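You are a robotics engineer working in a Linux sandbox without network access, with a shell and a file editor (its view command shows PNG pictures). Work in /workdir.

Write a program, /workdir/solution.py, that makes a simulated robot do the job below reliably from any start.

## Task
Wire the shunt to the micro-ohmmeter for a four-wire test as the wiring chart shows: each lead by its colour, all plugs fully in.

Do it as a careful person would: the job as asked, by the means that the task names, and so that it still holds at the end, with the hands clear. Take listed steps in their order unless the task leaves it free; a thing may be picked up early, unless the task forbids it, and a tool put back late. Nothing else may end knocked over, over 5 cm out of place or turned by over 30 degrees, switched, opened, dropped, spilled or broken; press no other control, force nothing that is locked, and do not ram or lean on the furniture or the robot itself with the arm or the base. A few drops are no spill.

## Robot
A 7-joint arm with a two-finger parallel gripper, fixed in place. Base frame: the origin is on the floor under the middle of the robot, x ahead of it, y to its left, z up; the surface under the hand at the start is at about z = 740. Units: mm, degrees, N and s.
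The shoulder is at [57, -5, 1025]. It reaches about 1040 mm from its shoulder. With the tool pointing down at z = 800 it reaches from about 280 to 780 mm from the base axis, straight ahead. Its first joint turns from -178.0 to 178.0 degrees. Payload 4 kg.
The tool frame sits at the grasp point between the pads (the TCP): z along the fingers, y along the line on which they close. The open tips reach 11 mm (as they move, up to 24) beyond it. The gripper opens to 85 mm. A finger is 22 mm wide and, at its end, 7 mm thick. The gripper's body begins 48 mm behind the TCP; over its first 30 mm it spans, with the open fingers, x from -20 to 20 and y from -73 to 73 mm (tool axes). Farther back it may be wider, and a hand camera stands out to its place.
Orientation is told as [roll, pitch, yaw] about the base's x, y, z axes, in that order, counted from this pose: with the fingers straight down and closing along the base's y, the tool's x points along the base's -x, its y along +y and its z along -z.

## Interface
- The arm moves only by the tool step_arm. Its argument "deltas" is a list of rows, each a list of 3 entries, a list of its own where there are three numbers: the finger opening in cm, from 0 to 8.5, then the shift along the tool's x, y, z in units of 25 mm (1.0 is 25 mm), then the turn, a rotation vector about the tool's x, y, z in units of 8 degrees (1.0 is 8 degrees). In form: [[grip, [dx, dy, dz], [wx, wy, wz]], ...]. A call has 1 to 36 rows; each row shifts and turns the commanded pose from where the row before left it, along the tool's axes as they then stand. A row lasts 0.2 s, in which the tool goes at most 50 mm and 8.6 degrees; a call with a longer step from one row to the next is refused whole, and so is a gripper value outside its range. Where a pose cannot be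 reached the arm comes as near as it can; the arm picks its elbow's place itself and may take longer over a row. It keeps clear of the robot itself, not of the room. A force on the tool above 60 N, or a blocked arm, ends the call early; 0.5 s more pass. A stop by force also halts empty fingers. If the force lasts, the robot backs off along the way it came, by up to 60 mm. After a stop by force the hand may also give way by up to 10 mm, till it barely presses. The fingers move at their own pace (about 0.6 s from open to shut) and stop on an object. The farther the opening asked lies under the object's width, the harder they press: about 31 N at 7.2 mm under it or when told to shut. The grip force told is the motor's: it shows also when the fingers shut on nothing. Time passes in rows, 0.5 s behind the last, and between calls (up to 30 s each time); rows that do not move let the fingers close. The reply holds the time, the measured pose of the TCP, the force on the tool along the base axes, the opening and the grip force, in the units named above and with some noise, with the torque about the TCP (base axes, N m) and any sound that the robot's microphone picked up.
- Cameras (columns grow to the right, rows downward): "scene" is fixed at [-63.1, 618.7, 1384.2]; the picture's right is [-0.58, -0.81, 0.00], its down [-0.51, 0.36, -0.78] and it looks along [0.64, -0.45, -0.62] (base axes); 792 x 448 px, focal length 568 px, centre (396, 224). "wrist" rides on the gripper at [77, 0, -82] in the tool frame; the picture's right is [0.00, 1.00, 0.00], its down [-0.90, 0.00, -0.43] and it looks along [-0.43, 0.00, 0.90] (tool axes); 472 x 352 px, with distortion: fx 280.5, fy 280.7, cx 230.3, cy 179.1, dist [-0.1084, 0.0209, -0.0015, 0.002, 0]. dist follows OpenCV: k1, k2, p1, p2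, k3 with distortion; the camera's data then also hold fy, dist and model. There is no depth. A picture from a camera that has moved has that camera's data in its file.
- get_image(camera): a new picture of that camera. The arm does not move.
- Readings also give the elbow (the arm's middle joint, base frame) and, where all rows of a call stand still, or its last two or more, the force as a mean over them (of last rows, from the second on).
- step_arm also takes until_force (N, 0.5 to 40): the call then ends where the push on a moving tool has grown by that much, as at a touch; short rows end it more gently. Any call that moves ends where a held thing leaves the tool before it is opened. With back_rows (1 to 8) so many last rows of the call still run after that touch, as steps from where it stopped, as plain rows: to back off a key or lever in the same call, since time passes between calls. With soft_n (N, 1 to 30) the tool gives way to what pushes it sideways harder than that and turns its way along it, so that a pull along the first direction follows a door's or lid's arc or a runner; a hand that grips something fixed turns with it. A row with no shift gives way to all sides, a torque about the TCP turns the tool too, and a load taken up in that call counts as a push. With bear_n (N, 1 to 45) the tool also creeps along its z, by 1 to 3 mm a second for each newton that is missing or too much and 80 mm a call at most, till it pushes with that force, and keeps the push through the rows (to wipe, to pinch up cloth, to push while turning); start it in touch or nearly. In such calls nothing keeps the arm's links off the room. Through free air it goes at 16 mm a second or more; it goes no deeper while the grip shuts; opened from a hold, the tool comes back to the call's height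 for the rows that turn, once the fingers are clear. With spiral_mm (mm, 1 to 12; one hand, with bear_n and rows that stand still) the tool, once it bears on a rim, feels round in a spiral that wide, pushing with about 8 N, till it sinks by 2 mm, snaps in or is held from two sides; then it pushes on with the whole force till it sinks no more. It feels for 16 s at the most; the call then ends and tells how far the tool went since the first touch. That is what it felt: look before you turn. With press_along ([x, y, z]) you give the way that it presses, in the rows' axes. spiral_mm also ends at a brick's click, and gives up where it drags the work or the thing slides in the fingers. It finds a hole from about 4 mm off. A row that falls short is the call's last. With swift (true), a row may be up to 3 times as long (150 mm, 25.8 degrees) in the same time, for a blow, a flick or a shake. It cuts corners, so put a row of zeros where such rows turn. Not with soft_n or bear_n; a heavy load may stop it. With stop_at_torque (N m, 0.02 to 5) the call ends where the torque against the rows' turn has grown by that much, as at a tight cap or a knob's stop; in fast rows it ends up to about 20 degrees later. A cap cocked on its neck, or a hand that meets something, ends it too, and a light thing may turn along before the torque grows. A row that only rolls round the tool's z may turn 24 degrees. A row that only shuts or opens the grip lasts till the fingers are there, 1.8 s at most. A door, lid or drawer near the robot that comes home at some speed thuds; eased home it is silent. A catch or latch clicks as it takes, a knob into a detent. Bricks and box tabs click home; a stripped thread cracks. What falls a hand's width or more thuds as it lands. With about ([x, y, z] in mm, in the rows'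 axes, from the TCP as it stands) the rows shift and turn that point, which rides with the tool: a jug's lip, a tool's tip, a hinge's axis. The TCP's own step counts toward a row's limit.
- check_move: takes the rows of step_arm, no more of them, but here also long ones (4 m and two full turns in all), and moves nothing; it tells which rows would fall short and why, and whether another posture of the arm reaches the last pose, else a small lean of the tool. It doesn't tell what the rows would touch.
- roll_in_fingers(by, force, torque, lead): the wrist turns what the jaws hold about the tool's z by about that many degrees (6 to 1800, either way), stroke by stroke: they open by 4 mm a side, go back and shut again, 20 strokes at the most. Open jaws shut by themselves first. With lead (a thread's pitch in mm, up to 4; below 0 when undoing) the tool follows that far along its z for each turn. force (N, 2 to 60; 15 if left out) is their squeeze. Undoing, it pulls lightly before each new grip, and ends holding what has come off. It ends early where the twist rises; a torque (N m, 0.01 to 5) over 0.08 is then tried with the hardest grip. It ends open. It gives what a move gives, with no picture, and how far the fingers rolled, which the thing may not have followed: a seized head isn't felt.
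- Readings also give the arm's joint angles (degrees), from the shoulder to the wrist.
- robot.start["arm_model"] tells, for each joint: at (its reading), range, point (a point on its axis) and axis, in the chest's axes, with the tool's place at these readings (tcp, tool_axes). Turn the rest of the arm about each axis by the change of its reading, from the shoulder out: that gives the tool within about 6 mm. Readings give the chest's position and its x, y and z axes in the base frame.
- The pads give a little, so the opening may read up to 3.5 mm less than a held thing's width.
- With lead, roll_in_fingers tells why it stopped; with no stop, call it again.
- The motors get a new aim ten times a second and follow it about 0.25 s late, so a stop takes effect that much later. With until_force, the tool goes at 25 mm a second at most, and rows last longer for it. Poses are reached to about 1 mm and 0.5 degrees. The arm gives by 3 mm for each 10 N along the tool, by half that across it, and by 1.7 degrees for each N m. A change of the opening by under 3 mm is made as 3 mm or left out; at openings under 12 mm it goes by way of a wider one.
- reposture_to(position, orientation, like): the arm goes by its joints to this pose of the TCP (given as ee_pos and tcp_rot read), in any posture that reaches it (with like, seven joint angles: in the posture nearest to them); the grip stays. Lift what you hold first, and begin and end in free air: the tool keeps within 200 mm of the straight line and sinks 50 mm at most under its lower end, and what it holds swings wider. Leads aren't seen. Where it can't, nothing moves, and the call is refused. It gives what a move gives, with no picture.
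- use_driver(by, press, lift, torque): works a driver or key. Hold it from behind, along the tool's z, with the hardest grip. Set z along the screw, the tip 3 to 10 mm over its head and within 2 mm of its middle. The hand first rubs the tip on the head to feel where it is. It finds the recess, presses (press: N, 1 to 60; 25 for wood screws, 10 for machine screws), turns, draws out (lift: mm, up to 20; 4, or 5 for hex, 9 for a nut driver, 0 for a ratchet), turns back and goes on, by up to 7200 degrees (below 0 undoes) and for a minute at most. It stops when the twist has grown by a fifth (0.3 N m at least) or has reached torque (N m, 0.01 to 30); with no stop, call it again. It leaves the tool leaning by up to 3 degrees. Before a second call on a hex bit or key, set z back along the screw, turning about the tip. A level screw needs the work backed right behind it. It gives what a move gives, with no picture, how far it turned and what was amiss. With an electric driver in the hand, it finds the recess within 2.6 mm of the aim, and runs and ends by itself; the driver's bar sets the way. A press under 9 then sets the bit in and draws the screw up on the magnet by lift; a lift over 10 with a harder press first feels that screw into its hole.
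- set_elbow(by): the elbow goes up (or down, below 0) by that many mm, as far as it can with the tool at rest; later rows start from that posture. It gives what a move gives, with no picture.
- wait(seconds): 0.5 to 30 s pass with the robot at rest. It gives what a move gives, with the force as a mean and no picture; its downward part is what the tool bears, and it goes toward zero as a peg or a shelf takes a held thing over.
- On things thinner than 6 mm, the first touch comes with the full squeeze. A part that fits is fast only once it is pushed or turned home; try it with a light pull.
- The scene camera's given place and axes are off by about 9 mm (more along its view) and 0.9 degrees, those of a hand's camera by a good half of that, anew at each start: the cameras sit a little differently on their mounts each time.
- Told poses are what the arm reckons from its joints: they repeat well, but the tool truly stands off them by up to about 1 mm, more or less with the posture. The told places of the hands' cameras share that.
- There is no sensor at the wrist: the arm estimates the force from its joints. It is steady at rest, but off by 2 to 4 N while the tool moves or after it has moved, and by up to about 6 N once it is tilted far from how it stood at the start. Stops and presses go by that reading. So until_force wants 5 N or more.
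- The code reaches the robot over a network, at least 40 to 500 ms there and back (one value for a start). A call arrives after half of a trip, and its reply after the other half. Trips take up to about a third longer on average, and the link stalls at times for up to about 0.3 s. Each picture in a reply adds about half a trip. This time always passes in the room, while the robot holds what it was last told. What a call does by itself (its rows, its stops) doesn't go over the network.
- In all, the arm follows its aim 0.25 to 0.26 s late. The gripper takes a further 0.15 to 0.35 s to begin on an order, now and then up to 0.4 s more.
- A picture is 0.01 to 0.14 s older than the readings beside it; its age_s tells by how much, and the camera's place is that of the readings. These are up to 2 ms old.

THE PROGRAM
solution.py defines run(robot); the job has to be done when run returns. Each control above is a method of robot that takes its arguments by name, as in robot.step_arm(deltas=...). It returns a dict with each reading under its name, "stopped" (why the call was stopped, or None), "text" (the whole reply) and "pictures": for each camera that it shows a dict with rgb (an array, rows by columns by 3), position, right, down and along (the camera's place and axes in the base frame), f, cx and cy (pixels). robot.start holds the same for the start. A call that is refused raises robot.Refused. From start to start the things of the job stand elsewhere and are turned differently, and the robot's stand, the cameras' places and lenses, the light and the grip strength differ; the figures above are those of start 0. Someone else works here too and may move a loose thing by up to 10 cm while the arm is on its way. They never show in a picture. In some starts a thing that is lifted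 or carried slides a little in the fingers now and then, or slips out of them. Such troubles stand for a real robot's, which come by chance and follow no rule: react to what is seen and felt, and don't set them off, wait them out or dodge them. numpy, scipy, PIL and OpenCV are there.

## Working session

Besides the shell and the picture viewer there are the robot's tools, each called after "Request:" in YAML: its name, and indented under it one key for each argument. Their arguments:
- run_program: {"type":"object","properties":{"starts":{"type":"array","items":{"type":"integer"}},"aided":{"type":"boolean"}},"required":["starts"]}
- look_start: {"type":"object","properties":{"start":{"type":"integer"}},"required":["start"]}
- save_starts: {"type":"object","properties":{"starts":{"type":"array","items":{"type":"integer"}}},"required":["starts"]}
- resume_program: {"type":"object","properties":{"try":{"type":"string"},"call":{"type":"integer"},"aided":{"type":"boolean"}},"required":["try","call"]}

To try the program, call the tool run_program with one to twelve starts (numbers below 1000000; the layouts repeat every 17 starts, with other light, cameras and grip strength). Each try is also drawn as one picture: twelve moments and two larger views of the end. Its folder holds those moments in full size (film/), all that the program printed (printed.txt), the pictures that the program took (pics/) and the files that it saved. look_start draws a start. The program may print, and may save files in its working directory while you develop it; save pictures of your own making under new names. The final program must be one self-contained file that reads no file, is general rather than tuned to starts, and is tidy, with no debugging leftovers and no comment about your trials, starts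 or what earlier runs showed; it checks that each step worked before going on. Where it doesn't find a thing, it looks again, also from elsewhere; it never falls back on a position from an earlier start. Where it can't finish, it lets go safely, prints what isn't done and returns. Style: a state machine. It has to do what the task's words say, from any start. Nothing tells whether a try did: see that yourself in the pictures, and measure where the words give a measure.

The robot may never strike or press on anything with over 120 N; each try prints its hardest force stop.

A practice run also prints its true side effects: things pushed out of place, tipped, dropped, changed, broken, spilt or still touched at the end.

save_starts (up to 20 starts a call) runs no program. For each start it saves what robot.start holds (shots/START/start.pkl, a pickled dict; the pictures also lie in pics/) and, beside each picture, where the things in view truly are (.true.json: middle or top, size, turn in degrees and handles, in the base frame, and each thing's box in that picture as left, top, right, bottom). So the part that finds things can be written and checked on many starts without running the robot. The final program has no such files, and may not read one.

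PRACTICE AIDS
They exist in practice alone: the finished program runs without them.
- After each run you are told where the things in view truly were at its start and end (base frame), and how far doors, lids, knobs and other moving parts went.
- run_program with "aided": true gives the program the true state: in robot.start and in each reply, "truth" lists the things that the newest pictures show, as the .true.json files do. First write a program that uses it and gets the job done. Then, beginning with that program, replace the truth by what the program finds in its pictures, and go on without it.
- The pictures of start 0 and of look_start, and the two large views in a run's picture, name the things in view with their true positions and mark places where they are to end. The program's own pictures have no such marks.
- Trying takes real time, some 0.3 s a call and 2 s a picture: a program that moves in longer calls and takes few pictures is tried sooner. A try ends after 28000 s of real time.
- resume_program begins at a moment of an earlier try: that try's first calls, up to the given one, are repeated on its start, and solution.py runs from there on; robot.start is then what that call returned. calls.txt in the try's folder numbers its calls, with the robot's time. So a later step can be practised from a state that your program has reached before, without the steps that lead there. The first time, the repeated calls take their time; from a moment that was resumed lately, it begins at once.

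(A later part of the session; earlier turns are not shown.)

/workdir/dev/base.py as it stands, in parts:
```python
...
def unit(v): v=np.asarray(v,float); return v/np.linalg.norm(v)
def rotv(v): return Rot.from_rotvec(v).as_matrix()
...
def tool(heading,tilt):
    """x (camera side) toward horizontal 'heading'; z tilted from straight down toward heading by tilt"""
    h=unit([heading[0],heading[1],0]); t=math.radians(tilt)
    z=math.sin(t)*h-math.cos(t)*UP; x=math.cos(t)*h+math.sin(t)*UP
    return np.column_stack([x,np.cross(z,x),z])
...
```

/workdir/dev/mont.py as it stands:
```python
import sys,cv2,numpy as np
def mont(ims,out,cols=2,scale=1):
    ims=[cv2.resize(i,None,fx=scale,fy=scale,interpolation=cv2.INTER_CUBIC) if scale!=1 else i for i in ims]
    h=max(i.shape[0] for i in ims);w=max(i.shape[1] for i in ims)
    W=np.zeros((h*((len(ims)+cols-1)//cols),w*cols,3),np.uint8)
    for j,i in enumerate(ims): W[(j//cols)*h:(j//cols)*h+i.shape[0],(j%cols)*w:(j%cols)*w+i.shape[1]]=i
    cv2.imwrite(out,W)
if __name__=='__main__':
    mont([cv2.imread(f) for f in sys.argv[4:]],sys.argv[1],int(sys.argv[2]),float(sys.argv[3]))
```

View /workdir/pics/a.png

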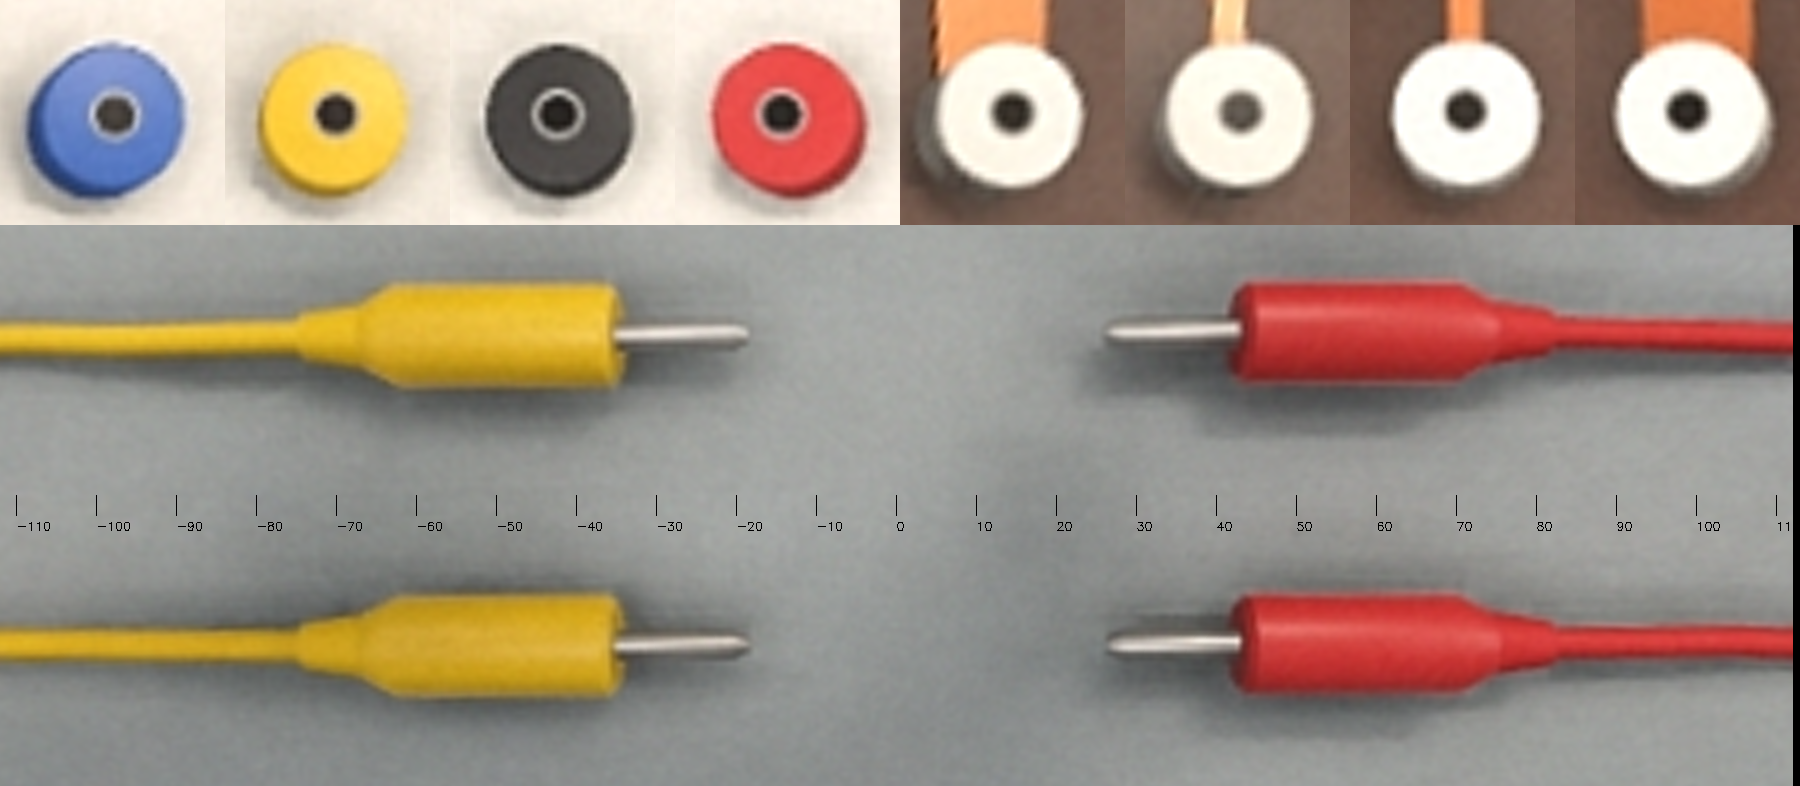

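```bash
cd /workdir/dev; cat > kin.py <<'E'
from base import *
from scipy.optimize import least_squares
class Kin:
    def __init__(s,start):
        m=start['arm_model']; s.at=np.array(m['at']); s.rng=np.array(m['range']); c=np.array(start['chest position'])
        s.pt=np.array(m['point'])+c; s.ax=np.array([unit(a) for a in m['axis']]); s.p=np.array(m['tcp'])+c; s.R=np.array(m['tool_axes']).T
    def fk(s,q):
        R=np.eye(3);t=np.zeros(3);pts=[];axs=[]
        for i in range(7):
            pts.append(R@s.pt[i]+t);axs.append(R@s.ax[i])
            Q=rotv(s.ax[i]*math.radians(q[i]-s.at[i])); t=R@(s.pt[i]-Q@s.pt[i])+t; R=R@Q
        return R@s.p+t,R@s.R,np.array(pts),np.array(axs)
    def ik(s,p,R,q0,w3=1.):
        def f(q):
            a,b,_,_=s.fk(q); return np.r_[a-p,200*Rot.from_matrix(b@R.T).as_rotvec(),w3*q[2]]
        r=least_squares(f,q0); return r.x,np.abs(r.fun[:6]).max()
if __name__=='__main__':
    st=pickle.load(open('../shots/3/start.pkl','rb')); K=Kin(st)
    a=np.radians(-45);u=np.array([np.cos(a),np.sin(a),0]);v=np.array([-np.sin(a),np.cos(a),0])
    for o in ([417,267],[514,382],[522,243],[456,393]):
        o=np.array(o+[748.]); print('board',o,'base in board',np.round([-o@u,-o@v]))
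        def show(name,pt,R,q0):
            p=o+pt[0]*u+pt[1]*v+pt[2]*UP-18*R[:,2]
            q,e=K.ik(p,R,q0); print('  %-22s'%name,np.round(q).astype(int),round(e,1))
        show('graspL',(-55,-125,6),tool(u,45),[45,30,0,90,0,60,90]); show('graspR',(55,-125,6),tool(-u,45),[45,30,0,90,0,60,-90])
        for nm,pt in (('I+',(-202,68,71)),('C2',(233,68,48))):
            for az in (0,30,50):
                h=-v*math.cos(math.radians(az))+u*math.sin(math.radians(az))
                show(nm+' az%d'%az,pt,tool(h,-45),[45,30,0,90,0,30,150])
E
python3 kin.py
```

```text
board [417. 267. 748.] base in board [-106. -484.]
  graspL                 [  80   50    0  118 -133  -52   12] 0.0
  graspR                 [ -3  54   0 101 149 -65 -18] 0.0
  I+ az0                 [ 71  37   0 133 -32 -36 188] 0.0
  I+ az30                [ 49  37   0 133  32 -36 172] 0.0
  I+ az50                [ 39  39   0 123  75 -38 155] 0.0
  C2 az0                 [ -2  45   0 115  68 -34 153] 0.0
  C2 az30                [ -8  52   0  92 -64  51 312] 0.0
  C2 az50                [ -8  59   0  73 -48  69 309] 0.0
board [514. 382. 748.] base in board [ -93. -634.]
  graspL                 [  72   57    0   90 -136  -65   32] 0.0
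  graspR                 [  9  62   0  78 144 -75 -33] 0.0
  I+ az0                 [ 64  45   0 105 -46 -19 210] 0.0
  I+ az30                [ 49  45   0 104  59 -21 142] 0.0
  I+ az50                [ 42  49   0  93 -81  35 302] 0.0
  C2 az0                 [ 11  52   0  93  80 -23 126] 0.0
  C2 az30                [  4  61   0  69 -60  51 291] 0.0
  C2 az50                [  3  72   0  42 -47  75 289] 0.0
board [522. 243. 748.] base in board [-197. -541.]
  graspL                 [  64   51    0  116 -120  -50   16] 0.0
  graspR                 [ -5  62   0  77 152 -80 -26] 0.0
  I+ az0                 [ 53  38   0 127 -11 -31 184] 0.0
  I+ az30                [ 34  40   0 121  59 -33 157] 0.0
  I+ az50                [ 28  44   0 108  98 -41 139] 0.0
  C2 az0                 [ -4  52   0  93 -87  32 306] 0.0
  C2 az30                [ -9  63   0  65 -54  61 295] 0.0
  C2 az50                [ -9  75   0  35 -44  85 293] 0.0
board [456. 393. 748.] base in board [ -45. -600.]
  graspL                 [  78   57    0   91 -140  -66   28] 0.0
  graspR                 [ 11  57   0  91 140 -67 -29] 0.0
  I+ az0                 [ 72  44   0 108 -55 -23 213] 0.0
  I+ az30                [ 56  44   0 109  40 -21 155] 0.0
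  I+ az50                [ 48  47   0 100  89 -31 129] 0.0
  C2 az0                 [ 14  48   0 104  60 -25 145] 0.0
  C2 az30                [  5  55   0  84 -67  46 301] 0.0
  C2 az50                [  4  63   0  63 -51  66 298] 0.0
```

```bash
cd /workdir/dev; cat > p0_head.py <<'E'
"""Wire the shunt to the micro-ohmmeter for a four-wire test.

The plugs lie flat and the sockets face up, so each plug is taken with the hand leaning one way
and pushed in with the hand leaning the other way. Units are mm, degrees and N, in the base frame.
"""
import math

import cv2
import numpy as np
from scipy import ndimage
from scipy.optimize import least_squares
from scipy.spatial.transform import Rotation

UP = np.array([0.0, 0.0, 1.0])
TABLE_Z = 740.0
BOARD_THICKNESS = 8.0

# The two instruments in their own frames: x along the row of sockets, y from the front to the
# back, the origin in the middle of the row at the level of the sockets' faces.
METER = dict(name="meter", height=55.0, sockets={"I+": -67.5, "I-": -22.5, "U+": 22.5, "U-": 67.5},
             boxes=[((-105, -43, -55), (105, 82, -4))])
SHUNT = dict(name="shunt", height=32.0, sockets={"C1": -88.0, "P1": -34.0, "P2": 34.0, "C2": 88.0},
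             boxes=[((-120, -36, -32), (120, 74, -4)), ((-100, 25, -5), (100, 65, 12))])


# ---------------------------------------------------------------- geometry

def unit(v):
    v = np.asarray(v, float)
    return v / np.linalg.norm(v)


def turn(rotvec):
    return Rotation.from_rotvec(rotvec).as_matrix()


def turn_between(a, b):
    """The rotation vector that takes orientation a to b, in a's axes."""
    return Rotation.from_matrix(a.T @ b).as_rotvec()


def level(angle):
    """The horizontal unit vector at this angle (radians) from the base's x."""
    return np.array([math.cos(angle), math.sin(angle), 0.0])


def bearing(v):
    return math.atan2(v[1], v[0])


def hand_axes(heading, tilt):
    """Tool axes with the camera side toward heading and the fingers tilted that way from straight down."""
    h, t = level(bearing(heading)), math.radians(tilt)
    z = math.sin(t) * h - math.cos(t) * UP
    x = math.cos(t) * h + math.sin(t) * UP
    return np.column_stack([x, np.cross(z, x), z])


class Instrument:
    """The meter or the shunt where it stands."""

    def __init__(self, model, origin, yaw):
        self.model, self.origin, self.yaw = model, np.array(origin, float), yaw
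        self.axes = np.column_stack([level(yaw), level(yaw + math.pi / 2), UP])

    def at(self, local):
        return self.origin + np.asarray(local, float) @ self.axes.T

    def socket(self, name):
        return self.at([self.model["sockets"][name], 0, 0])


# ---------------------------------------------------------------- cameras

class View:
    """A picture with the place of its camera."""

    def __init__(self, picture):
        self.rgb = np.ascontiguousarray(picture["rgb"]).astype(np.float32)
        left, _, right = np.linalg.svd(np.column_stack([picture["right"], picture["down"], picture["along"]]))
        self.told = np.array(picture["position"], float), left @ right
        self.position, self.axes = self.told
        self.focal = np.array([picture["f"], picture.get("fy", picture["f"])], float)
        self.centre = np.array([picture["cx"], picture["cy"]], float)
        self.dist = np.array(picture.get("dist", np.zeros(5)), float)

    def correct(self, error):
        """Apply the mount's error: a shift and a rotation vector in the camera's axes."""
        position, axes = self.told
        self.position, self.axes = position + axes @ error[:3], axes @ turn(error[3:])
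        return self

    def project(self, points):
        q = (np.asarray(points, float) - self.position) @ self.axes
        depth = np.maximum(q[..., 2], 1e-3)
        x, y = np.clip(q[..., 0] / depth, -3, 3), np.clip(q[..., 1] / depth, -3, 3)
        k1, k2, p1, p2, k3 = self.dist
        r = x * x + y * y
        g = 1 + r * (k1 + r * (k2 + r * k3))
        return np.stack([x * g + 2 * p1 * x * y + p2 * (r + 2 * x * x),
                         y * g + p1 * (r + 2 * y * y) + 2 * p2 * x * y], -1) * self.focal + self.centre

    def shows(self, points, margin=2):
        px = self.project(points)
        return np.all((px >= margin) & (px <= np.array(self.rgb.shape[1::-1]) - 1 - margin), -1)

    def sample(self, points, image=None):
        """The picture's values at these points in space."""
        px = self.project(points).astype(np.float32)
        grid = px.reshape(-1, px.shape[-2], 2) if px.ndim > 1 else px.reshape(1, 1, 2)
        image = self.rgb if image is None else image
        values = cv2.remap(image, grid, None, cv2.INTER_LINEAR, borderMode=cv2.BORDER_REPLICATE)
        return values.reshape(px.shape[:-1] + image.shape[2:])


def level_grid(centre, half, step):
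    """A square of points on the horizontal plane through centre; x runs along the columns."""
    ticks = np.arange(-half, half + step / 2, step)
    x, y = np.meshgrid(ticks, ticks)
    return np.asarray(centre, float) + np.stack([x, y, np.zeros_like(x)], -1)


def tints(rgb):
    """How red, yellow, blue and bright each value is, whatever the strength of the light."""
    r, g, b = np.moveaxis(np.log(np.asarray(rgb, np.float32) + 12), -1, 0)
    return dict(red=r - np.maximum(g, b), yellow=np.minimum(r, g) - b - 0.5 * np.abs(r - g),
                blue=b - (r + g) / 2, bright=(r + g + b) / 3)

E
cat > p1_kit.py <<'E'

# ---------------------------------------------------------------- finding the instruments

def spots(values, grid, step, count=25):
    """The places where a socket-sized spot stands out most from its surroundings."""
    response = cv2.GaussianBlur(values, None, 4 / step) - cv2.GaussianBlur(values, None, 12 / step)
    peaks = np.argwhere((response == ndimage.maximum_filter(response, int(16 / step))) & (response > 0.03))
    peaks = peaks[np.argsort(-response[tuple(peaks.T)])[:count]]
    return grid[tuple(peaks.T)]


def likeness(view, thing):
    """How well the picture agrees with the instrument standing there: from 0.1 up it does."""
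    angles = np.arange(12) * math.pi / 6
    ring = np.stack([np.cos(angles), np.sin(angles), 0 * angles], -1)
    sockets = np.array([thing.socket(name) for name in thing.model["sockets"]])[:, None]
    if not view.shows(sockets).all():
        return -1.0
    face = tints(view.sample(sockets + 5.5 * ring))
    around = tints(view.sample(sockets + 15 * ring - 5 * UP))
    gain = {key: np.median(face[key], 1) - np.median(around[key], 1) for key in face}
    if thing.model is METER:
        marks = [gain["red"][0], -gain["bright"][1], gain["yellow"][2], gain["blue"][3]]
        plate = tints(view.sample(thing.at([[x, 22, -5] for x in range(-90, 91, 6)])))
        front = tints(view.sample(thing.at([[x, -48, -40] for x in range(-90, 91, 6)])))
        stains = np.maximum(np.maximum(plate["red"], plate["yellow"]), plate["blue"])
        plain = 0.35 - np.percentile(stains, 95) + np.median(stains)
        return float(min(np.min(marks), plain, np.median(plate["bright"]) - np.median(front["bright"])))
    brass = tints(view.sample(thing.at([[x, 38, 8] for x in (-88, -60, -45, 45, 60, 88)])))
    brown = np.median(around["red"])
    return float(min(np.min(gain["bright"]), np.median(brass["yellow"]), 4 * brown))


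def find_instrument(view, model, centre, half):
    """The meter or the shunt within half of centre, or None. Its outer sockets give the candidates."""
    step = 2.5
    grid = level_grid([centre[0], centre[1], TABLE_Z + BOARD_THICKNESS + model["height"]], half, step)
    tint = tints(view.sample(grid))
    inside = view.shows(grid)
    keys, count = (("red", "blue"), 40) if model is METER else (("bright", "bright"), 80)
    firsts, lasts = (spots(np.where(inside, tint[key], np.median(tint[key])), grid, step, count) for key in keys)
    span = 2 * max(model["sockets"].values())
    best, best_score = None, 0.1
    for first in firsts:
        for last in lasts[np.abs(np.linalg.norm(lasts - first, axis=1) - span) < 0.07 * span]:
            thing = Instrument(model, (first + last) / 2, bearing(last - first))
            score = likeness(view, thing)
            if score > best_score:
                best, best_score = thing, score
    return best


def find_hole(view, guess, reach):
    """The middle of the socket's hole within reach of guess, on its level, or None.

    The hole is the point round which the brightness is most alike in all directions while it
    rises outward.
    """
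    step = 0.25
    grid = level_grid(guess, reach + 5, step)
    if not view.shows(level_grid(guess, 6, 6)).all():
        return None
    light = cv2.GaussianBlur(view.sample(grid).mean(-1), None, 0.3 / step)
    slope_y, slope_x = np.gradient(light, step)
    y, x = np.mgrid[-20:21, -20:21] * step
    radius = np.hypot(x, y)
    band = np.exp(-0.5 * ((radius - 2.2) / 0.4) ** 2)
    band /= band.sum()
    rise = sum(cv2.filter2D(slope, -1, (band * d / np.maximum(radius, step)).astype(np.float32))
               for slope, d in ((slope_x, x), (slope_y, y)))
    change = cv2.filter2D(np.hypot(slope_x, slope_y), -1, band.astype(np.float32))
    roundness = rise / (change + 1.5)
    row, col = np.unravel_index(np.argmax(roundness[20:-20, 20:-20]), (len(grid) - 40,) * 2)
    row, col = row + 20, col + 20
    if roundness[row, col] < 0.6:
        return None
    row, col = np.array([row, col]) - 2 + np.unravel_index(np.argmax(rise[row - 2:row + 3, col - 2:col + 3]), (5, 5))
    shift = [peak_offset(rise[row, col - 1:col + 2]), peak_offset(rise[row - 1:row + 2, col]), 0]
    return grid[row, col] + step * np.array(shift)


def peak_offset(three):
    """Where the parabola through three values has its top, in steps from the middle one."""
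    bend = three[0] - 2 * three[1] + three[2]
    return float(np.clip((three[0] - three[2]) / (2 * bend), -1, 1)) if bend < 0 else 0.0


def calibrate(sightings, things):
    """Fit the hand camera's mount error and the instruments' places to the holes seen in several views.

    A sighting is (view, index of the instrument, socket, pixel). Gives the error, the instruments
    and each sighting's misfit in pixels.
    """
    def unpack(x):
        return [Instrument(t.model, x[6 + 4 * i:9 + 4 * i], x[9 + 4 * i]) for i, t in enumerate(things)]

    def misfits(x):
        placed = unpack(x)
        for view in {s[0] for s in sightings}:
            view.correct(x[:6])
        seen = [(view.project(placed[i].socket(name)) - pixel) / 0.3 for view, i, name, pixel in sightings]
        return np.concatenate(seen + [x[:3] / 5, x[3:6] / 0.01])

    start = np.concatenate([np.zeros(6)] + [[*t.origin, t.yaw] for t in things])
    scale = np.array([1, 1, 1, 0.005, 0.005, 0.005] + [1, 1, 1, 0.01] * len(things))
    fit = least_squares(misfits, start, x_scale=scale)
    fit = least_squares(misfits, fit.x, x_scale=scale, loss="soft_l1", f_scale=2)
    return fit.x[:6], unpack(fit.x), 0.3 * np.linalg.norm(misfits(fit.x)[:-6].reshape(-1, 2), axis=1)

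E
cat > t1.py <<'E'
import pickle,json,time,sys,glob
exec(open('p0_head.py').read()+open('p1_kit.py').read())
for s in sorted(int(x.split('/')[-1]) for x in glob.glob('../shots/*')):
    st=pickle.load(open(f'../shots/{s}/start.pkl','rb'))
    T=json.load(open(f'../shots/{s}/pics/000_scene.true.json'))['things']
    P=np.array([t['centre'] for t in T if 'plug' in t['name']]); c=P.mean(0)
    out=[]
    for cam in ('scene','wrist'):
      V=View(st['pictures'][cam])
      for M,off in ((METER,(-135,133)),(SHUNT,(145,133))):
        t0=time.time();th=find_instrument(V,M,[300,200],700)
        tr=c+off[0]*level(-math.pi/4)+off[1]*level(math.pi/4)
        out.append('%-28s'%('-' if th is None else '%s %.0f %.2f'%(np.round((th.origin-tr)[:2]),math.degrees(th.yaw),likeness(V,th))))
    print(s,*out,round(time.time()-t0,2))
E
python3 t1.py
```

```text
0 [ 7. -5.] -44 0.34           -                            -                            [-7. -1.] -46 0.51           0.15
1 [  8. -14.] -46 0.35         [ 7. -8.] -45 0.58           [-2. -2.] -46 0.34           [4. 2.] -47 0.60             0.11
2 [-30. -10.] -44 0.30         [-22.   1.] -44 0.65         -                            -                            0.14
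3 [-18. -20.] -46 0.34         [-13. -22.] -47 0.37         [ -4. -11.] -47 0.24         [-6. -1.] -47 0.42           0.12
4 [-24.   4.] -44 0.17         [-19.   9.] -44 0.64         -                            -                            0.16
5 -                            -                            [-7. -0.] -46 0.34           -                            0.13
6 [-19.  -9.] -46 0.34         [-23.  -3.] -46 0.51         -                            -                            0.13
7 [-10.  -5.] -45 0.34         [-9. -2.] -46 0.51           [-6. -6.] -45 0.34           [-7. -1.] -45 0.49           0.11
8 [-4.  8.] -47 0.35           [1. 9.] -46 0.43             -                            -                            0.11
9 [-14.  -9.] -46 0.34         [-17.  -2.] -46 0.59         [-7. -2.] -47 0.34           [-1.  2.] -46 0.58           0.13
10 [26. -1.] -47 0.34           [20. -2.] -47 0.51           [-14.  -4.] -46 0.32         [-15.   3.] -46 0.64         0.13
11 [-12. -23.] -43 0.34         [-5. -8.] -43 0.64           -                            -                            0.13
12 [ -3. -16.] -45 0.35         [ -2. -12.] -48 0.44         [ 207. -198.] -46 0.14       [-7.  2.] -46 0.58           0.11
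13 -                            [ 16. -27.] -54 0.15         [-11.  -5.] -45 0.34         [-7.  2.] -45 0.66           0.1
14 [-12. -21.] -46 0.34         [-12. -18.] -44 0.70         -                            -                            0.13
15 [-18. -13.] -45 0.33         [-14. -10.] -46 0.62         -                            [  6. -10.] -45 0.60         0.14
16 [-19.  17.] -44 0.34         [-10.  27.] -44 0.54         [ -2. -11.] -44 0.35         [ 1. 11.] -43 0.46           0.1
```

```bash
cd /workdir/dev; cat > x_arm.py <<'E'
import pickle
class Kin:
    def __init__(s,start):
        m=start['arm_model']; s.at=np.array(m['at']); s.rng=np.array(m['range']); c=np.array(start['chest position'])
        s.pt=np.array(m['point'])+c; s.ax=np.array([unit(a) for a in m['axis']]); s.p=np.array(m['tcp'])+c; s.R=np.array(m['tool_axes']).T
    def fk(s,q):
        R=np.eye(3);t=np.zeros(3)
        for i,Q in enumerate(turn(s.ax*np.radians(q-s.at)[:,None])):
            t=R@(s.pt[i]-Q@s.pt[i])+t; R=R@Q
        return R@s.p+t,R@s.R
    def ik(s,p,R,q0):
        def f(q):
            a,b=s.fk(q); over=np.maximum(0,np.abs(q-s.rng.mean(1))-(np.ptp(s.rng,axis=1)/2-30))
            return np.r_[a-p,200*turn_between(b,R),0.02*q[2],0.06*over]
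        r=least_squares(f,q0); return r.x,np.abs(r.fun[:6]).max()
def pose_of(r): return np.array(r['ee_pos'],float), Rotation.from_euler('xyz',r['tcp_rot'],degrees=True).as_matrix()@np.diag([-1.,1,-1])
class Arm:
    def __init__(s,robot):
        s.robot=robot; s.r=robot.start; s.grip=min(8.5,s.r['opening']/10); s.log=[]; s.K=Kin(robot.start) if 'arm_model' in robot.start else None; s.err=np.zeros(6)
    @property
    def p(s): return pose_of(s.r)[0]
    @property
    def R(s): return pose_of(s.r)[1]
    def rows(s,ways,mm=40,deg=8):
        p,R=pose_of(s.r); out=[]
        for q,Q in ways:
            w=turn_between(R,Q)
            n=max(1,math.ceil(np.linalg.norm(q-p)/mm),math.ceil(np.degrees(np.linalg.norm(w))/deg))
            d=(q-p)/n
            for i in range(n):
                out.append([s.grip,(R.T@d/25).tolist(),(np.degrees(w)/n/8).tolist()])
                R=R@turn(w/n)
            p=q
        return out
    def still(s,n=1): return [[s.grip,[0,0,0],[0,0,0]]]*n
    def step(s,rows,**k):
        for i in range(0,len(rows),36):
            s.r=s.robot.step_arm(deltas=rows[i:i+36],**k)
            if s.r['stopped']: break
        return s.r
    def go(s,p,R=None,mm=40,deg=8,tag='go',**k):
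        R=s.R if R is None else R
        s.step(s.rows([(np.array(p,float),R)],mm,deg)+(s.still() if not k else []),**k)
        s.say(tag,np.round(s.p-p,1),round(np.degrees(np.linalg.norm(turn_between(s.R,R))),1))
    def repo(s,p,R):
        az=math.degrees(bearing(p-300*R[:,2])); j7=((az-math.degrees(bearing(R[:,1]))+90+180)%360-180)
        q,e=s.K.ik(p,R,np.array([az,35,0,90,0,60,np.clip(j7,-140,140)]))
        rpy=Rotation.from_matrix(R@np.diag([-1.,1,-1])).as_euler('xyz',degrees=True)
        s.r=s.robot.reposture_to(position=list(map(float,p)),orientation=rpy.tolist(),like=q.tolist()); s.say('repo',np.round(q),round(e,1),np.round(s.p-p,1))
    def say(s,*a):
        r=s.r; print(*a,'| t',r['time_s'],'z',r['ee_pos'][2],'F',r['wrist_force'],'o',r['opening'],r['grasp_force'],'J',np.round(r['joint angles']).astype(int),r['stopped'] or '')
    def setgrip(s,mm,n=2):
        s.grip=mm/10; s.step(s.still(n)); s.say('grip',mm)
    def pic(s,cam='wrist',tag=''):
        r=s.robot.get_image(camera=cam); s.truth=r.get('truth')
        s.log.append(dict(tag=tag,cam=cam,pic=r['pictures'][cam],truth=s.truth,last={k:v for k,v in s.r.items() if k!='pictures'}))
        v=View(r['pictures'][cam]); return v.correct(s.err) if cam=='wrist' else v
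    def save(s): pickle.dump(s.log,open('log.pkl','wb'))
def lookpose(pt,dist,head,tilt):
    R=hand_axes(head,tilt); c=pt-dist*(R@np.array([-.43,0,.9])); return c-R@np.array([77,0,-82.]),R
def survey(A,robot):
    V=View(robot.start['pictures']['scene'])
    m=find_instrument(V,METER,[300,200],700); u,v=m.axes[:,0],m.axes[:,1]; mid=m.at([140,0,-10])
    A.repo(*lookpose(mid-30*v,380,v,25)); A.setgrip(85,1); V=A.pic(tag='over')
    things=[find_instrument(V,M,mid,400) for M in (METER,SHUNT)]; m,sh=things
    u,v=m.axes[:,0],m.axes[:,1]; mid=(m.origin+sh.origin)/2
    S=[]
    for pt,d,h,t in ((m.origin,170,v,25),(m.origin+30*u,190,u,-10),(mid,220,u-.5*v,-15),(sh.origin,200,u+v,10),(sh.origin,190,v,40),(sh.origin-20*u,200,-u,-10),(mid,220,-u-.5*v,-15)):
        A.go(*lookpose(pt,d,h,t)); V=A.pic(tag='cal')
        for i,th in enumerate(things):
            for n in th.model['sockets']:
                P=find_hole(V,th.socket(n),9)
                if P is not None: S.append((V,i,n,V.project(P)))
        A.err,things,res=calibrate(S,things)
        print(len(S),np.round(A.err[:3],2),np.round(np.degrees(A.err[3:]),2),[np.round([*t.origin,math.degrees(t.yaw)],2) for t in things],np.round(np.median(res),2),np.round(res.max(),2))
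    return things
E
cat > e2.py <<'E'
def run(robot):
    A=Arm(robot)
    try:
        m,sh=survey(A,robot); u,v=m.axes[:,0],m.axes[:,1]
        P=[t for t in robot.start['truth'] if t['name']=='yellow banana plug']; P.sort(key=lambda t:-np.dot(t['centre'],v)); c=np.array(P[0]['centre']); c[2]=754.5
        g=c-4.5*u; R=hand_axes(u,45)   # grasp point on the axis, 16 behind the barrel's front
        off=np.array([-7.5,0,19.5])
        A.go(A.p+60*UP); A.go(g-R@off+120*UP,hand_axes(v,10)); A.grip=2.6; A.go(g-R@off+40*UP,R); A.pic(tag='pre')
        A.go(g-R@off+6*UP,R); A.go(g-R@off-6*UP,R,mm=1,until_force=6); print(A.r['text']); A.pic(tag='touch'); A.pic('scene')
        A.step(A.still(3)); A.say('still')
        A.go(A.p+1.5*UP); A.setgrip(0); A.pic(tag='held')
        print('plug in tool',A.R.T@(g-A.p))
        A.go(A.p+90*UP,mm=20); A.pic(tag='lifted')
    finally: A.save()
E
cat p0_head.py p1_kit.py x_arm.py e2.py > ../solution.py
```

```text
(no output)
```

Request:
run_program:
  starts: [3]
  aided: true

```text
start 3: the program ran to its end; ended at 47 s after 31 calls; force stops 0; side effects: kelvin yellow lead b is still touched; picture: runs/004_start3/film.png
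truly, at the start (base frame, mm): red test lead middle [584.0, 89.0, 750.0]; red banana plug middle [456.0, 194.0, 754.0], turned 44.0 degrees; red banana plug middle [485.0, 222.0, 754.0], turned -137.0 degrees; black test lead middle [345.0, 456.0, 750.0]; black banana plug middle [443.0, 324.0, 754.0], turned -137.0 degrees; black banana plug middle [472.0, 351.0, 754.0], turned 44.0 degrees; yellow test lead middle [287.0, 402.0, 750.0]; yellow banana plug middle [385.0, 269.0, 754.0], turned -142.0 degrees; yellow banana plug middle [414.0, 296.0, 754.0], turned -137.0 degrees; blue test lead middle [642.0, 144.0, 750.0]; blue banana plug middle [514.0, 249.0, 754.0], turned -137.0 degrees; blue banana plug middle [543.0, 277.0, 754.0], turned -137.0 degrees; micro-ohmmeter middle [482.0, 476.0, 775.0], turned -46.0 degrees; shunt kit board middle [511.0, 317.0, 744.0], turned -46.0 degrees; mounted shunt middle [675.0, 273.0, 770.0], turned -46.0 degrees
truly, at the end (base frame, mm): red test lead middle [584.0, 89.0, 750.0]; red banana plug middle [456.0, 194.0, 754.0], turned 44.0 degrees; red banana plug middle [485.0, 222.0, 754.0], turned -137.0 degrees; black test lead middle [345.0, 456.0, 750.0]; black banana plug middle [443.0, 324.0, 754.0], turned -137.0 degrees; black banana plug middle [472.0, 351.0, 754.0], turned 44.0 degrees; yellow test lead middle [292.0, 400.0, 774.0]; yellow banana plug middle [385.0, 268.0, 754.0], turned -136.0 degrees; yellow banana plug middle [414.0, 296.0, 845.0], turned 44.0 degrees; blue test lead middle [642.0, 144.0, 750.0]; blue banana plug middle [514.0, 249.0, 754.0], turned -137.0 degrees; blue banana plug middle [543.0, 277.0, 754.0], turned -138.0 degrees; shunt kit board middle [511.0, 317.0, 744.0], turned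 -46.0 degrees; micro-ohmmeter middle [482.0, 476.0, 775.0], turned -46.0 degrees; mounted shunt middle [675.0, 273.0, 770.0], turned -46.0 degrees; wiring chart middle [732.0, 485.0, 873.0], turned -45.0 degrees
 -46.06]), array([660.72, 261.86, 780.47, -45.78])] 0.97 10.82
go [-0.1  0.3 -0.1] 0.1 | t 21.3 z 851.1 F [-1.5, 0.1, 2.1] o 85.2 0.0 J [-10  44 -34 108  -4  -1  40] 
22 [ 5.71 -3.51  0.06] [-0.66 -0.42 -0.12] [array([465.45, 462.53, 799.07, -46.13]), array([660.38, 262.06, 778.19, -45.96])] 0.69 11.19
go [-0.1 -0.7 -0.1] 0.2 | t 25.1 z 874.8 F [-1.1, -1.2, 0.0] o 85.2 0.0 J [ 22  55 -27  57  33  73  87] 
26 [ 6.08 -1.67 -1.23] [-0.46 -0.22  0.  ] [array([465.04, 461.28, 801.48, -46.15]), array([659.71, 260.54, 779.37, -46.1 ])] 0.63 11.32
go [-0.1  0.3 -0.1] 0.1 | t 27.1 z 898.9 F [-0.7, -0.6, 1.0] o 85.2 0.1 J [ 31  45 -31  75  40  65  91] 
32 [ 8.16 -1.34 -3.72] [-0.36 -0.71  0.38] [array([465.95, 460.34, 803.1 , -46.73]), array([659.52, 260.45, 780.21, -46.52])] 1.28 11.1
go [-0.1 -0.8  0.6] 0.1 | t 28.7 z 959.5 F [-1.4, -0.2, -0.2] o 85.2 0.0 J [ 30  42 -33  70  37  73  95] 
go [0.7 0.  0. ] 0.4 | t 32.6 z 893.6 F [-1.5, -0.8, 1.7] o 85.2 0.0 J [ 33  25 -12 107   8  38  -5] 
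go [-0.3 -0.4 -1.2] 0.1 | t 35.8 z 812.4 F [-0.5, 0.8, 0.5] o 26.9 0.1 J [  98   63   54   96   -4   51 -103] 
go [0.1 0.5 0.7] 0.2 | t 37.1 z 780.3 F [-1.2, -0.1, -0.9] o 26.9 0.0 J [  97   66   52   96   -6   48 -104] 
go [0.1 0.3 4.8] 0.1 | t 40.1 z 772.4 F [-0.3, 0.8, 0.0] o 26.9 0.0 J [  97   67   52   96   -6   48 -104] stopped in row 12: the force on the tool changed by as much as was asked; the commanded pose now lies on the row's line, as far along as the tool got
time_s: 40.1
ee_pos: [405.2, 305.8, 772.4]
tcp_rot: [0.0, 44.9, 133.3]
wrist_force: [-0.3, 0.8, 0.0]
wrist_torque: [0.16, -0.08, -0.03]
opening: 26.9
grasp_force: 0.0
joint angles: [97.0, 66.8, 52.1, 95.8, -6.2, 47.9, -104.1]
elbow: [21.0, 386.9, 1185.9]
joints allow a turn about the tool's z of: [120.0, -340.0]
chest position: [0.1, -0.0, 1025.0]
chest axes: [[1.0, 0.0, 0.0], [0.0, 1.0, 0.0], [0.0, 0.0, 1.0]]
stopped in row 12: the force on the tool changed by as much as was asked; the commanded pose now lies on the row's line, as far along as the tool got
still | t 41.9 z 772.4 F [-0.4, 1.0, -0.3] o 26.9 0.1 J [  97   67   52   96   -6   48 -104] 
go [ 0.2 -0.6  0.1] 0.1 | t 42.9 z 774.0 F [0.0, -0.5, -0.1] o 26.9 0.0 J [  97   67   52   96   -6   48 -104] 
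grip 0 | t 44.4 z 774.4 F [-0.3, 0.4, 1.2] o 12.8 29.8 J [  97   67   52   95   -6   49 -104] 
plug in tool [-8.14218776  0.20357576 20.00200223]
go [ 0.1 -0.7  0.3] 0.0 | t 46.4 z 864.7 F [0.4, 0.0, 0.1] o 12.8 29.4 J [  99   58   57   95   -1   56 -101]
```

```bash
cd /workdir/runs/004_start3; head -9 printed.txt | cut -c1-200; cat > /workdir/dev/show.py <<'E'
import sys,pickle,cv2
from mont import mont
run=sys.argv[1]; L=pickle.load(open(f'/workdir/runs/{run}/log.pkl','rb'))
cols=int(sys.argv[2]); sc=float(sys.argv[3]); sel=sys.argv[4:]
ims=[]
for i,l in enumerate(L):
    if (l['tag'] in sel) or str(i) in sel:
        im=l['pic']['rgb'][...,::-1].copy()
        if l['cam']=='scene': im=cv2.resize(im,None,fx=.596,fy=.596,interpolation=cv2.INTER_AREA) if len(sel)>1 else im
        cv2.putText(im,f"{i} {l['tag']}",(3,14),0,.5,(255,0,255),1); ims.append(im)
mont(ims,'/workdir/pics/a.png',cols,sc)
E
cd /workdir/dev; python3 show.py 004_start3 4 0.9 over cal pre touch held lifted
```

```text
repo [31. 14.  0. 93. -7. 49. 16.] 0.0 [0.1 0.  0.7] | t 6.6 z 1065.9 F [-1.5, -1.8, 1.2] o 85.2 0.0 J [32 14  2 93 -7 49 16] 
grip 85 | t 7.4 z 1065.5 F [-1.5, -1.4, 1.1] o 85.2 0.1 J [32 14  2 93 -7 49 16] 
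go [-0.9 -0.5 -0.5] 0.3 | t 10.1 z 865.2 F [-0.8, 0.0, 1.7] o 85.2 0.1 J [ 53  34   5 103   0  18  -5] 
4 [-0.  0. -0.] [-0.01  0.41  0.  ] [array([461.74, 463.86, 800.93, -46.18]), array([658.92, 269.75, 780.  , -46.74])] 0.56 11.63
go [ 0.2  0.  -0.5] 0.5 | t 13.6 z 889.3 F [-0.2, -0.5, 1.1] o 85.2 0.1 J [ 48  50  21  61 -27  75 -70] 
8 [ 4.73 -1.18  0.99] [-0.12  0.1  -0.24] [array([464.93, 461.8 , 799.97, -45.88]), array([658.92, 269.75, 780.  , -46.74])] 0.14 11.72
go [0.6 0.1 0.5] 0.3 | t 15.6 z 899.5 F [-2.2, 0.0, 0.4] o 85.2 0.1 J [ 36  47  24  66 -34  72 -79] 
14 [ 7.89 -0.24 -5.23] [-0.45 -0.15  0.85] [array([465.27, 458.9 , 806.35, -46.89]), array([655.95, 259.59, 782.69, -46.91])] 0.31 11.84
go [-0.9  0.3 -0.1] 0.2 | t 18.8 z 878.0 F [-0.5, -0.8, 0.7] o 85.2 0.1 J [ 35  48  18  66 -11  58 -19] 
```

View /workdir/pics/a.png

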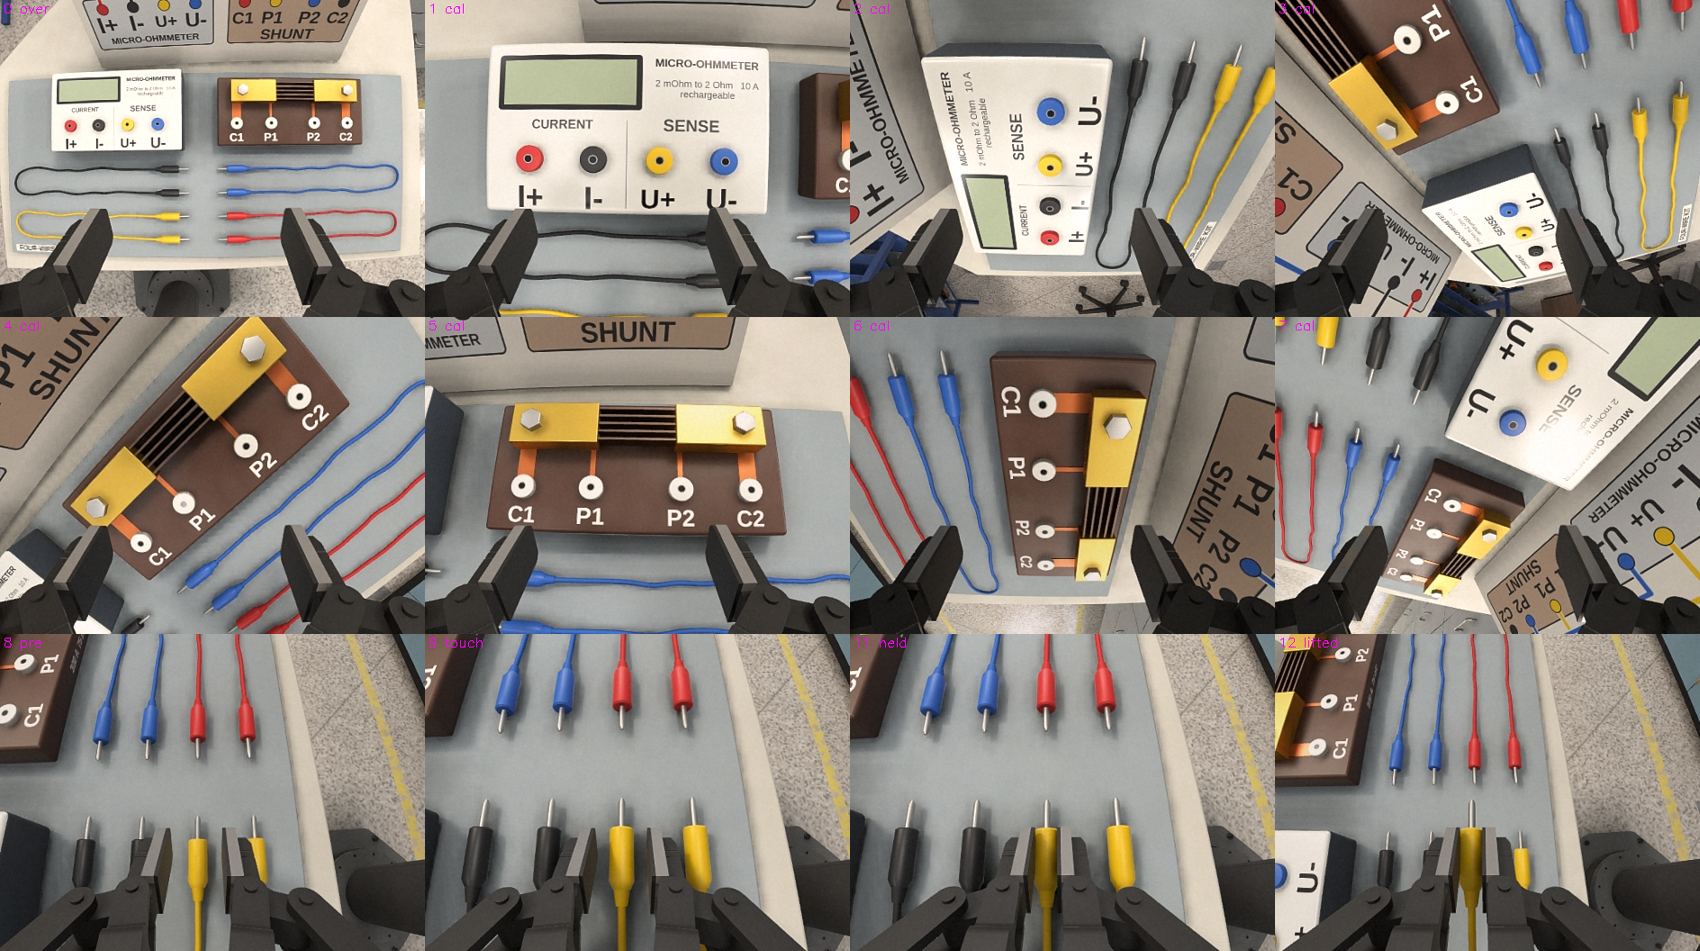

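```bash
cd /workdir/dev; python3 - <<'E'
s=open('p1_kit.py').read()
a=s.index('def find_hole'); b=s.index('def peak_offset')
s=s[:a]+'''def find_hole(view, guess, reach):
    """The middle of the socket's hole within reach of guess, on its level, or None.

    The hole is the point from which the brightness rises in every direction at the hole's radius.
    """
    step, pad = 0.25, 16
    grid = level_grid(guess, reach + pad * step, step)
    if not view.shows(level_grid(guess, 6, 6)).all():
        return None
    light = cv2.GaussianBlur(view.sample(grid).mean(-1), None, 0.3 / step)
    slope_y, slope_x = np.gradient(light, step)
    y, x = np.mgrid[-pad:pad + 1, -pad:pad + 1] * step
    radius = np.maximum(np.hypot(x, y), step)
    rises = []
    for angle in np.arange(6) * math.pi / 3:
        sector = np.exp(-0.5 * ((radius - 2.0) / 0.4) ** 2 + 4 * np.cos(np.arctan2(y, x) - angle))
        sector /= sector.sum() * radius
        rises.append(cv2.filter2D(slope_x, -1, sector * x) + cv2.filter2D(slope_y, -1, sector * y))
    least, rise = np.min(rises, 0), np.mean(rises, 0)
    inner = least[pad:-pad, pad:-pad]
    row, col = np.array(np.unravel_index(np.argmax(inner), inner.shape)) + pad
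    if least[row, col] < max(5.0, 0.45 * rise[row, col]):
        return None
    row, col = np.array([row, col]) - 3 + np.unravel_index(np.argmax(rise[row - 3:row + 4, col - 3:col + 4]), (7, 7))
    shift = [peak_offset(rise[row, col - 1:col + 2]), peak_offset(rise[row - 1:row + 2, col]), 0]
    return grid[row, col] + step * np.array(shift)


'''+s[b:]
open('p1_kit.py','w').write(s)
E
cat > t2.py <<'E'
import pickle,sys
exec(open('p0_head.py').read()+open('p1_kit.py').read())
np.set_printoptions(suppress=True,linewidth=200)
L=pickle.load(open(f'../runs/{sys.argv[1]}/log.pkl','rb'))
V=View(L[0]['pic']); things=[find_instrument(V,M,[500,350],500) for M in (METER,SHUNT)]
S=[];err=np.zeros(6);ix=[]
for k,l in enumerate(L):
    if l['tag']!='cal': continue
    V=View(l['pic']).correct(err)
    for i,th in enumerate(things):
        for n in th.model['sockets']:
            P=find_hole(V,th.socket(n),9)
            if P is not None: S.append((V,i,n,V.project(P)));ix.append(k)
    err,things,res=calibrate(S,things)
    print(len(S),np.round(err[:3],2),np.round(np.degrees(err[3:]),2),[np.round([*t.origin,math.degrees(t.yaw)],2) for t in things],np.round(np.median(res),2),np.round(res.max(),2))
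for k in sorted(set(ix)): print(k,[(s[2],*np.round(s[0].project(things[s[1]].socket(s[2]))-s[3],1).tolist()) for s,j in zip(S,ix) if j==k])
# free points
names=[(i,n) for i,t in enumerate(things) for n in t.model['sockets']]
def f(x):
    for s in S: s[0].correct(x[:6])
    return np.concatenate([s[0].project(x[6:].reshape(-1,3)[names.index((s[1],s[2]))])-s[3] for s in S])
r=least_squares(f,np.r_[err,np.ravel([things[i].socket(n) for i,n in names])],x_scale='jac',loss='soft_l1',f_scale=.5)
print(np.round(r.x[:3],2),np.round(np.degrees(r.x[3:6]),2),np.abs(r.fun).mean())
for (i,n),P in zip(names,r.x[6:].reshape(-1,3)): print(n,np.round((P-things[i].origin)@things[i].axes,2),round(P[2],2))
E
python3 t2.py 004_start3
```

```text
4 [-0. -0. -0.] [ 0.   -0.24 -0.  ] [array([460.02, 465.41, 801.27, -46.08]), array([658.75, 270.  , 780.  , -45.58])] 0.05 0.09
8 [ 5.55 -1.36  1.13] [-0.18 -0.07  0.04] [array([464.9 , 461.65, 800.11, -46.13]), array([658.75, 270.  , 780.  , -45.58])] 0.07 0.14
14 [ 8.54  0.36 -6.39] [-0.4  -0.17  0.79] [array([465.13, 458.2 , 807.7 , -46.83]), array([655.61, 259.02, 784.09, -46.88])] 0.12 0.77
18 [ 8.23 -2.   -4.62] [-0.86 -0.62 -0.36] [array([464.79, 460.05, 805.  , -45.87]), array([659.64, 260.39, 783.49, -45.68])] 0.66 2.62
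22 [ 5.6  -3.34  0.33] [-0.67 -0.3  -0.26] [array([464.98, 462.38, 799.46, -45.89]), array([660.4 , 261.73, 778.14, -45.83])] 0.52 3.57
26 [ 5.89 -1.85 -0.77] [-0.49 -0.14 -0.13] [array([464.77, 461.31, 801.29, -45.95]), array([659.84, 260.54, 779.18, -45.96])] 0.51 5.11
30 [ 7.94 -1.98 -3.5 ] [-0.56 -0.6   0.18] [array([465.6 , 460.31, 803.32, -46.44]), array([659.61, 260.43, 779.99, -46.41])] 0.97 2.54
1 [('I+', 2.3, -0.3), ('I-', 1.6, -0.1), ('U+', 1.0, 0.1), ('U-', 0.4, 0.3)]
2 [('I+', 0.3, -0.9), ('I-', 0.1, -0.5), ('U+', 0.1, 0.0), ('U-', -0.2, 0.7)]
3 [('I+', 0.2, -0.1), ('I-', 0.2, 0.1), ('U+', 0.3, 0.7), ('U-', 0.5, 1.0), ('C1', -1.5, -1.7), ('P1', -1.9, -1.7)]
4 [('C1', 0.2, -0.2), ('P1', 0.3, 0.2), ('P2', -1.2, 1.4), ('C2', -1.0, 1.8)]
5 [('C1', -0.1, -0.5), ('P1', -0.5, -0.3), ('P2', -2.0, -0.1), ('C2', -2.0, 0.0)]
6 [('C1', -0.6, 2.0), ('P1', -0.2, 1.2), ('P2', 0.0, -0.6), ('C2', 0.0, -0.8)]
7 [('U+', 0.9, -0.5), ('U-', 1.0, -0.7), ('C1', -0.6, 1.4), ('P1', -0.1, 0.8)]
[ 6.82 -1.17 -5.46] [-0.29 -0.27  0.32] 0.09258420174883687
I+ [-70.13   0.03  -0.8 ] 802.51
I- [-24.02   0.01  -0.71] 802.6
U+ [22.06  0.   -0.8 ] 802.52
U- [68.08 -0.02 -0.62] 802.69
C1 [-89.36   0.09  -1.25] 778.74
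P1 [-34.41   0.03  -1.24] 778.76
P2 [35.78 -0.02 -0.82] 779.18
C2 [90.82 -0.   -1.  ] 778.99
```

```bash
cd /workdir/dev; sed -i 's/"I+": -67.5, "I-": -22.5, "U+": 22.5, "U-": 67.5/"I+": -69.0, "I-": -23.0, "U+": 23.0, "U-": 69.0/; s/"C1": -88.0, "P1": -34.0, "P2": 34.0, "C2": 88.0/"C1": -90.0, "P1": -35.0, "P2": 35.0, "C2": 90.0/; s/height=32.0/height=31.0/' p0_head.py; python3 t2.py 004_start3 | sed -n 7p
cat > e3.py <<'E'
def run(robot):
    A=Arm(robot); A.grip=0; A.step(A.still())
    A.err=np.r_[6.82,-1.17,-5.46,np.radians([-.29,-.27,.32])]
    try:
        m=Instrument(METER,[464.9,461.0,802.6],math.radians(-46.4)); u,v=m.axes[:,0],m.axes[:,1]
        tip=np.array([15.2,.2,43.3]); S=m.socket('U+')
        R=hand_axes(u-v,-45)
        A.go(S+60*UP-R@tip,R,mm=20,deg=6); A.pic(tag='above')
        A.go(S+8*UP-R@tip,R,mm=20); V=A.pic(tag='near'); A.pic('scene'); print(A.truth and [t for t in A.truth if 'yellow b' in t['name']]); print('S',S,find_hole(V,S,4))
        for k in range(8):
            A.go(S-22*UP-R@tip,R,mm=1,until_force=[6,6,8,10,14,18,24,30][k]); print('tip',np.round(A.p+A.R@tip-S,1),A.r['text'].split('chest axes')[1].split('\n')[1:]); A.pic(tag='push')
            if (A.p+A.R@tip-S)[2]<-16: break
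        A.setgrip(24); A.pic(tag='open'); A.go(A.p-60*A.R[:,2],mm=15); A.pic(tag='back'); A.pic('scene')
    finally: A.save()
E
cat p0_head.py p1_kit.py x_arm.py e3.py > ../solution.py
```

```text
30 [ 6.79 -1.25 -5.38] [-0.31 -0.27  0.36] [array([464.97, 461.  , 802.69, -46.48]), array([660.08, 259.96, 778.98, -46.49])] 0.19 1.54
```

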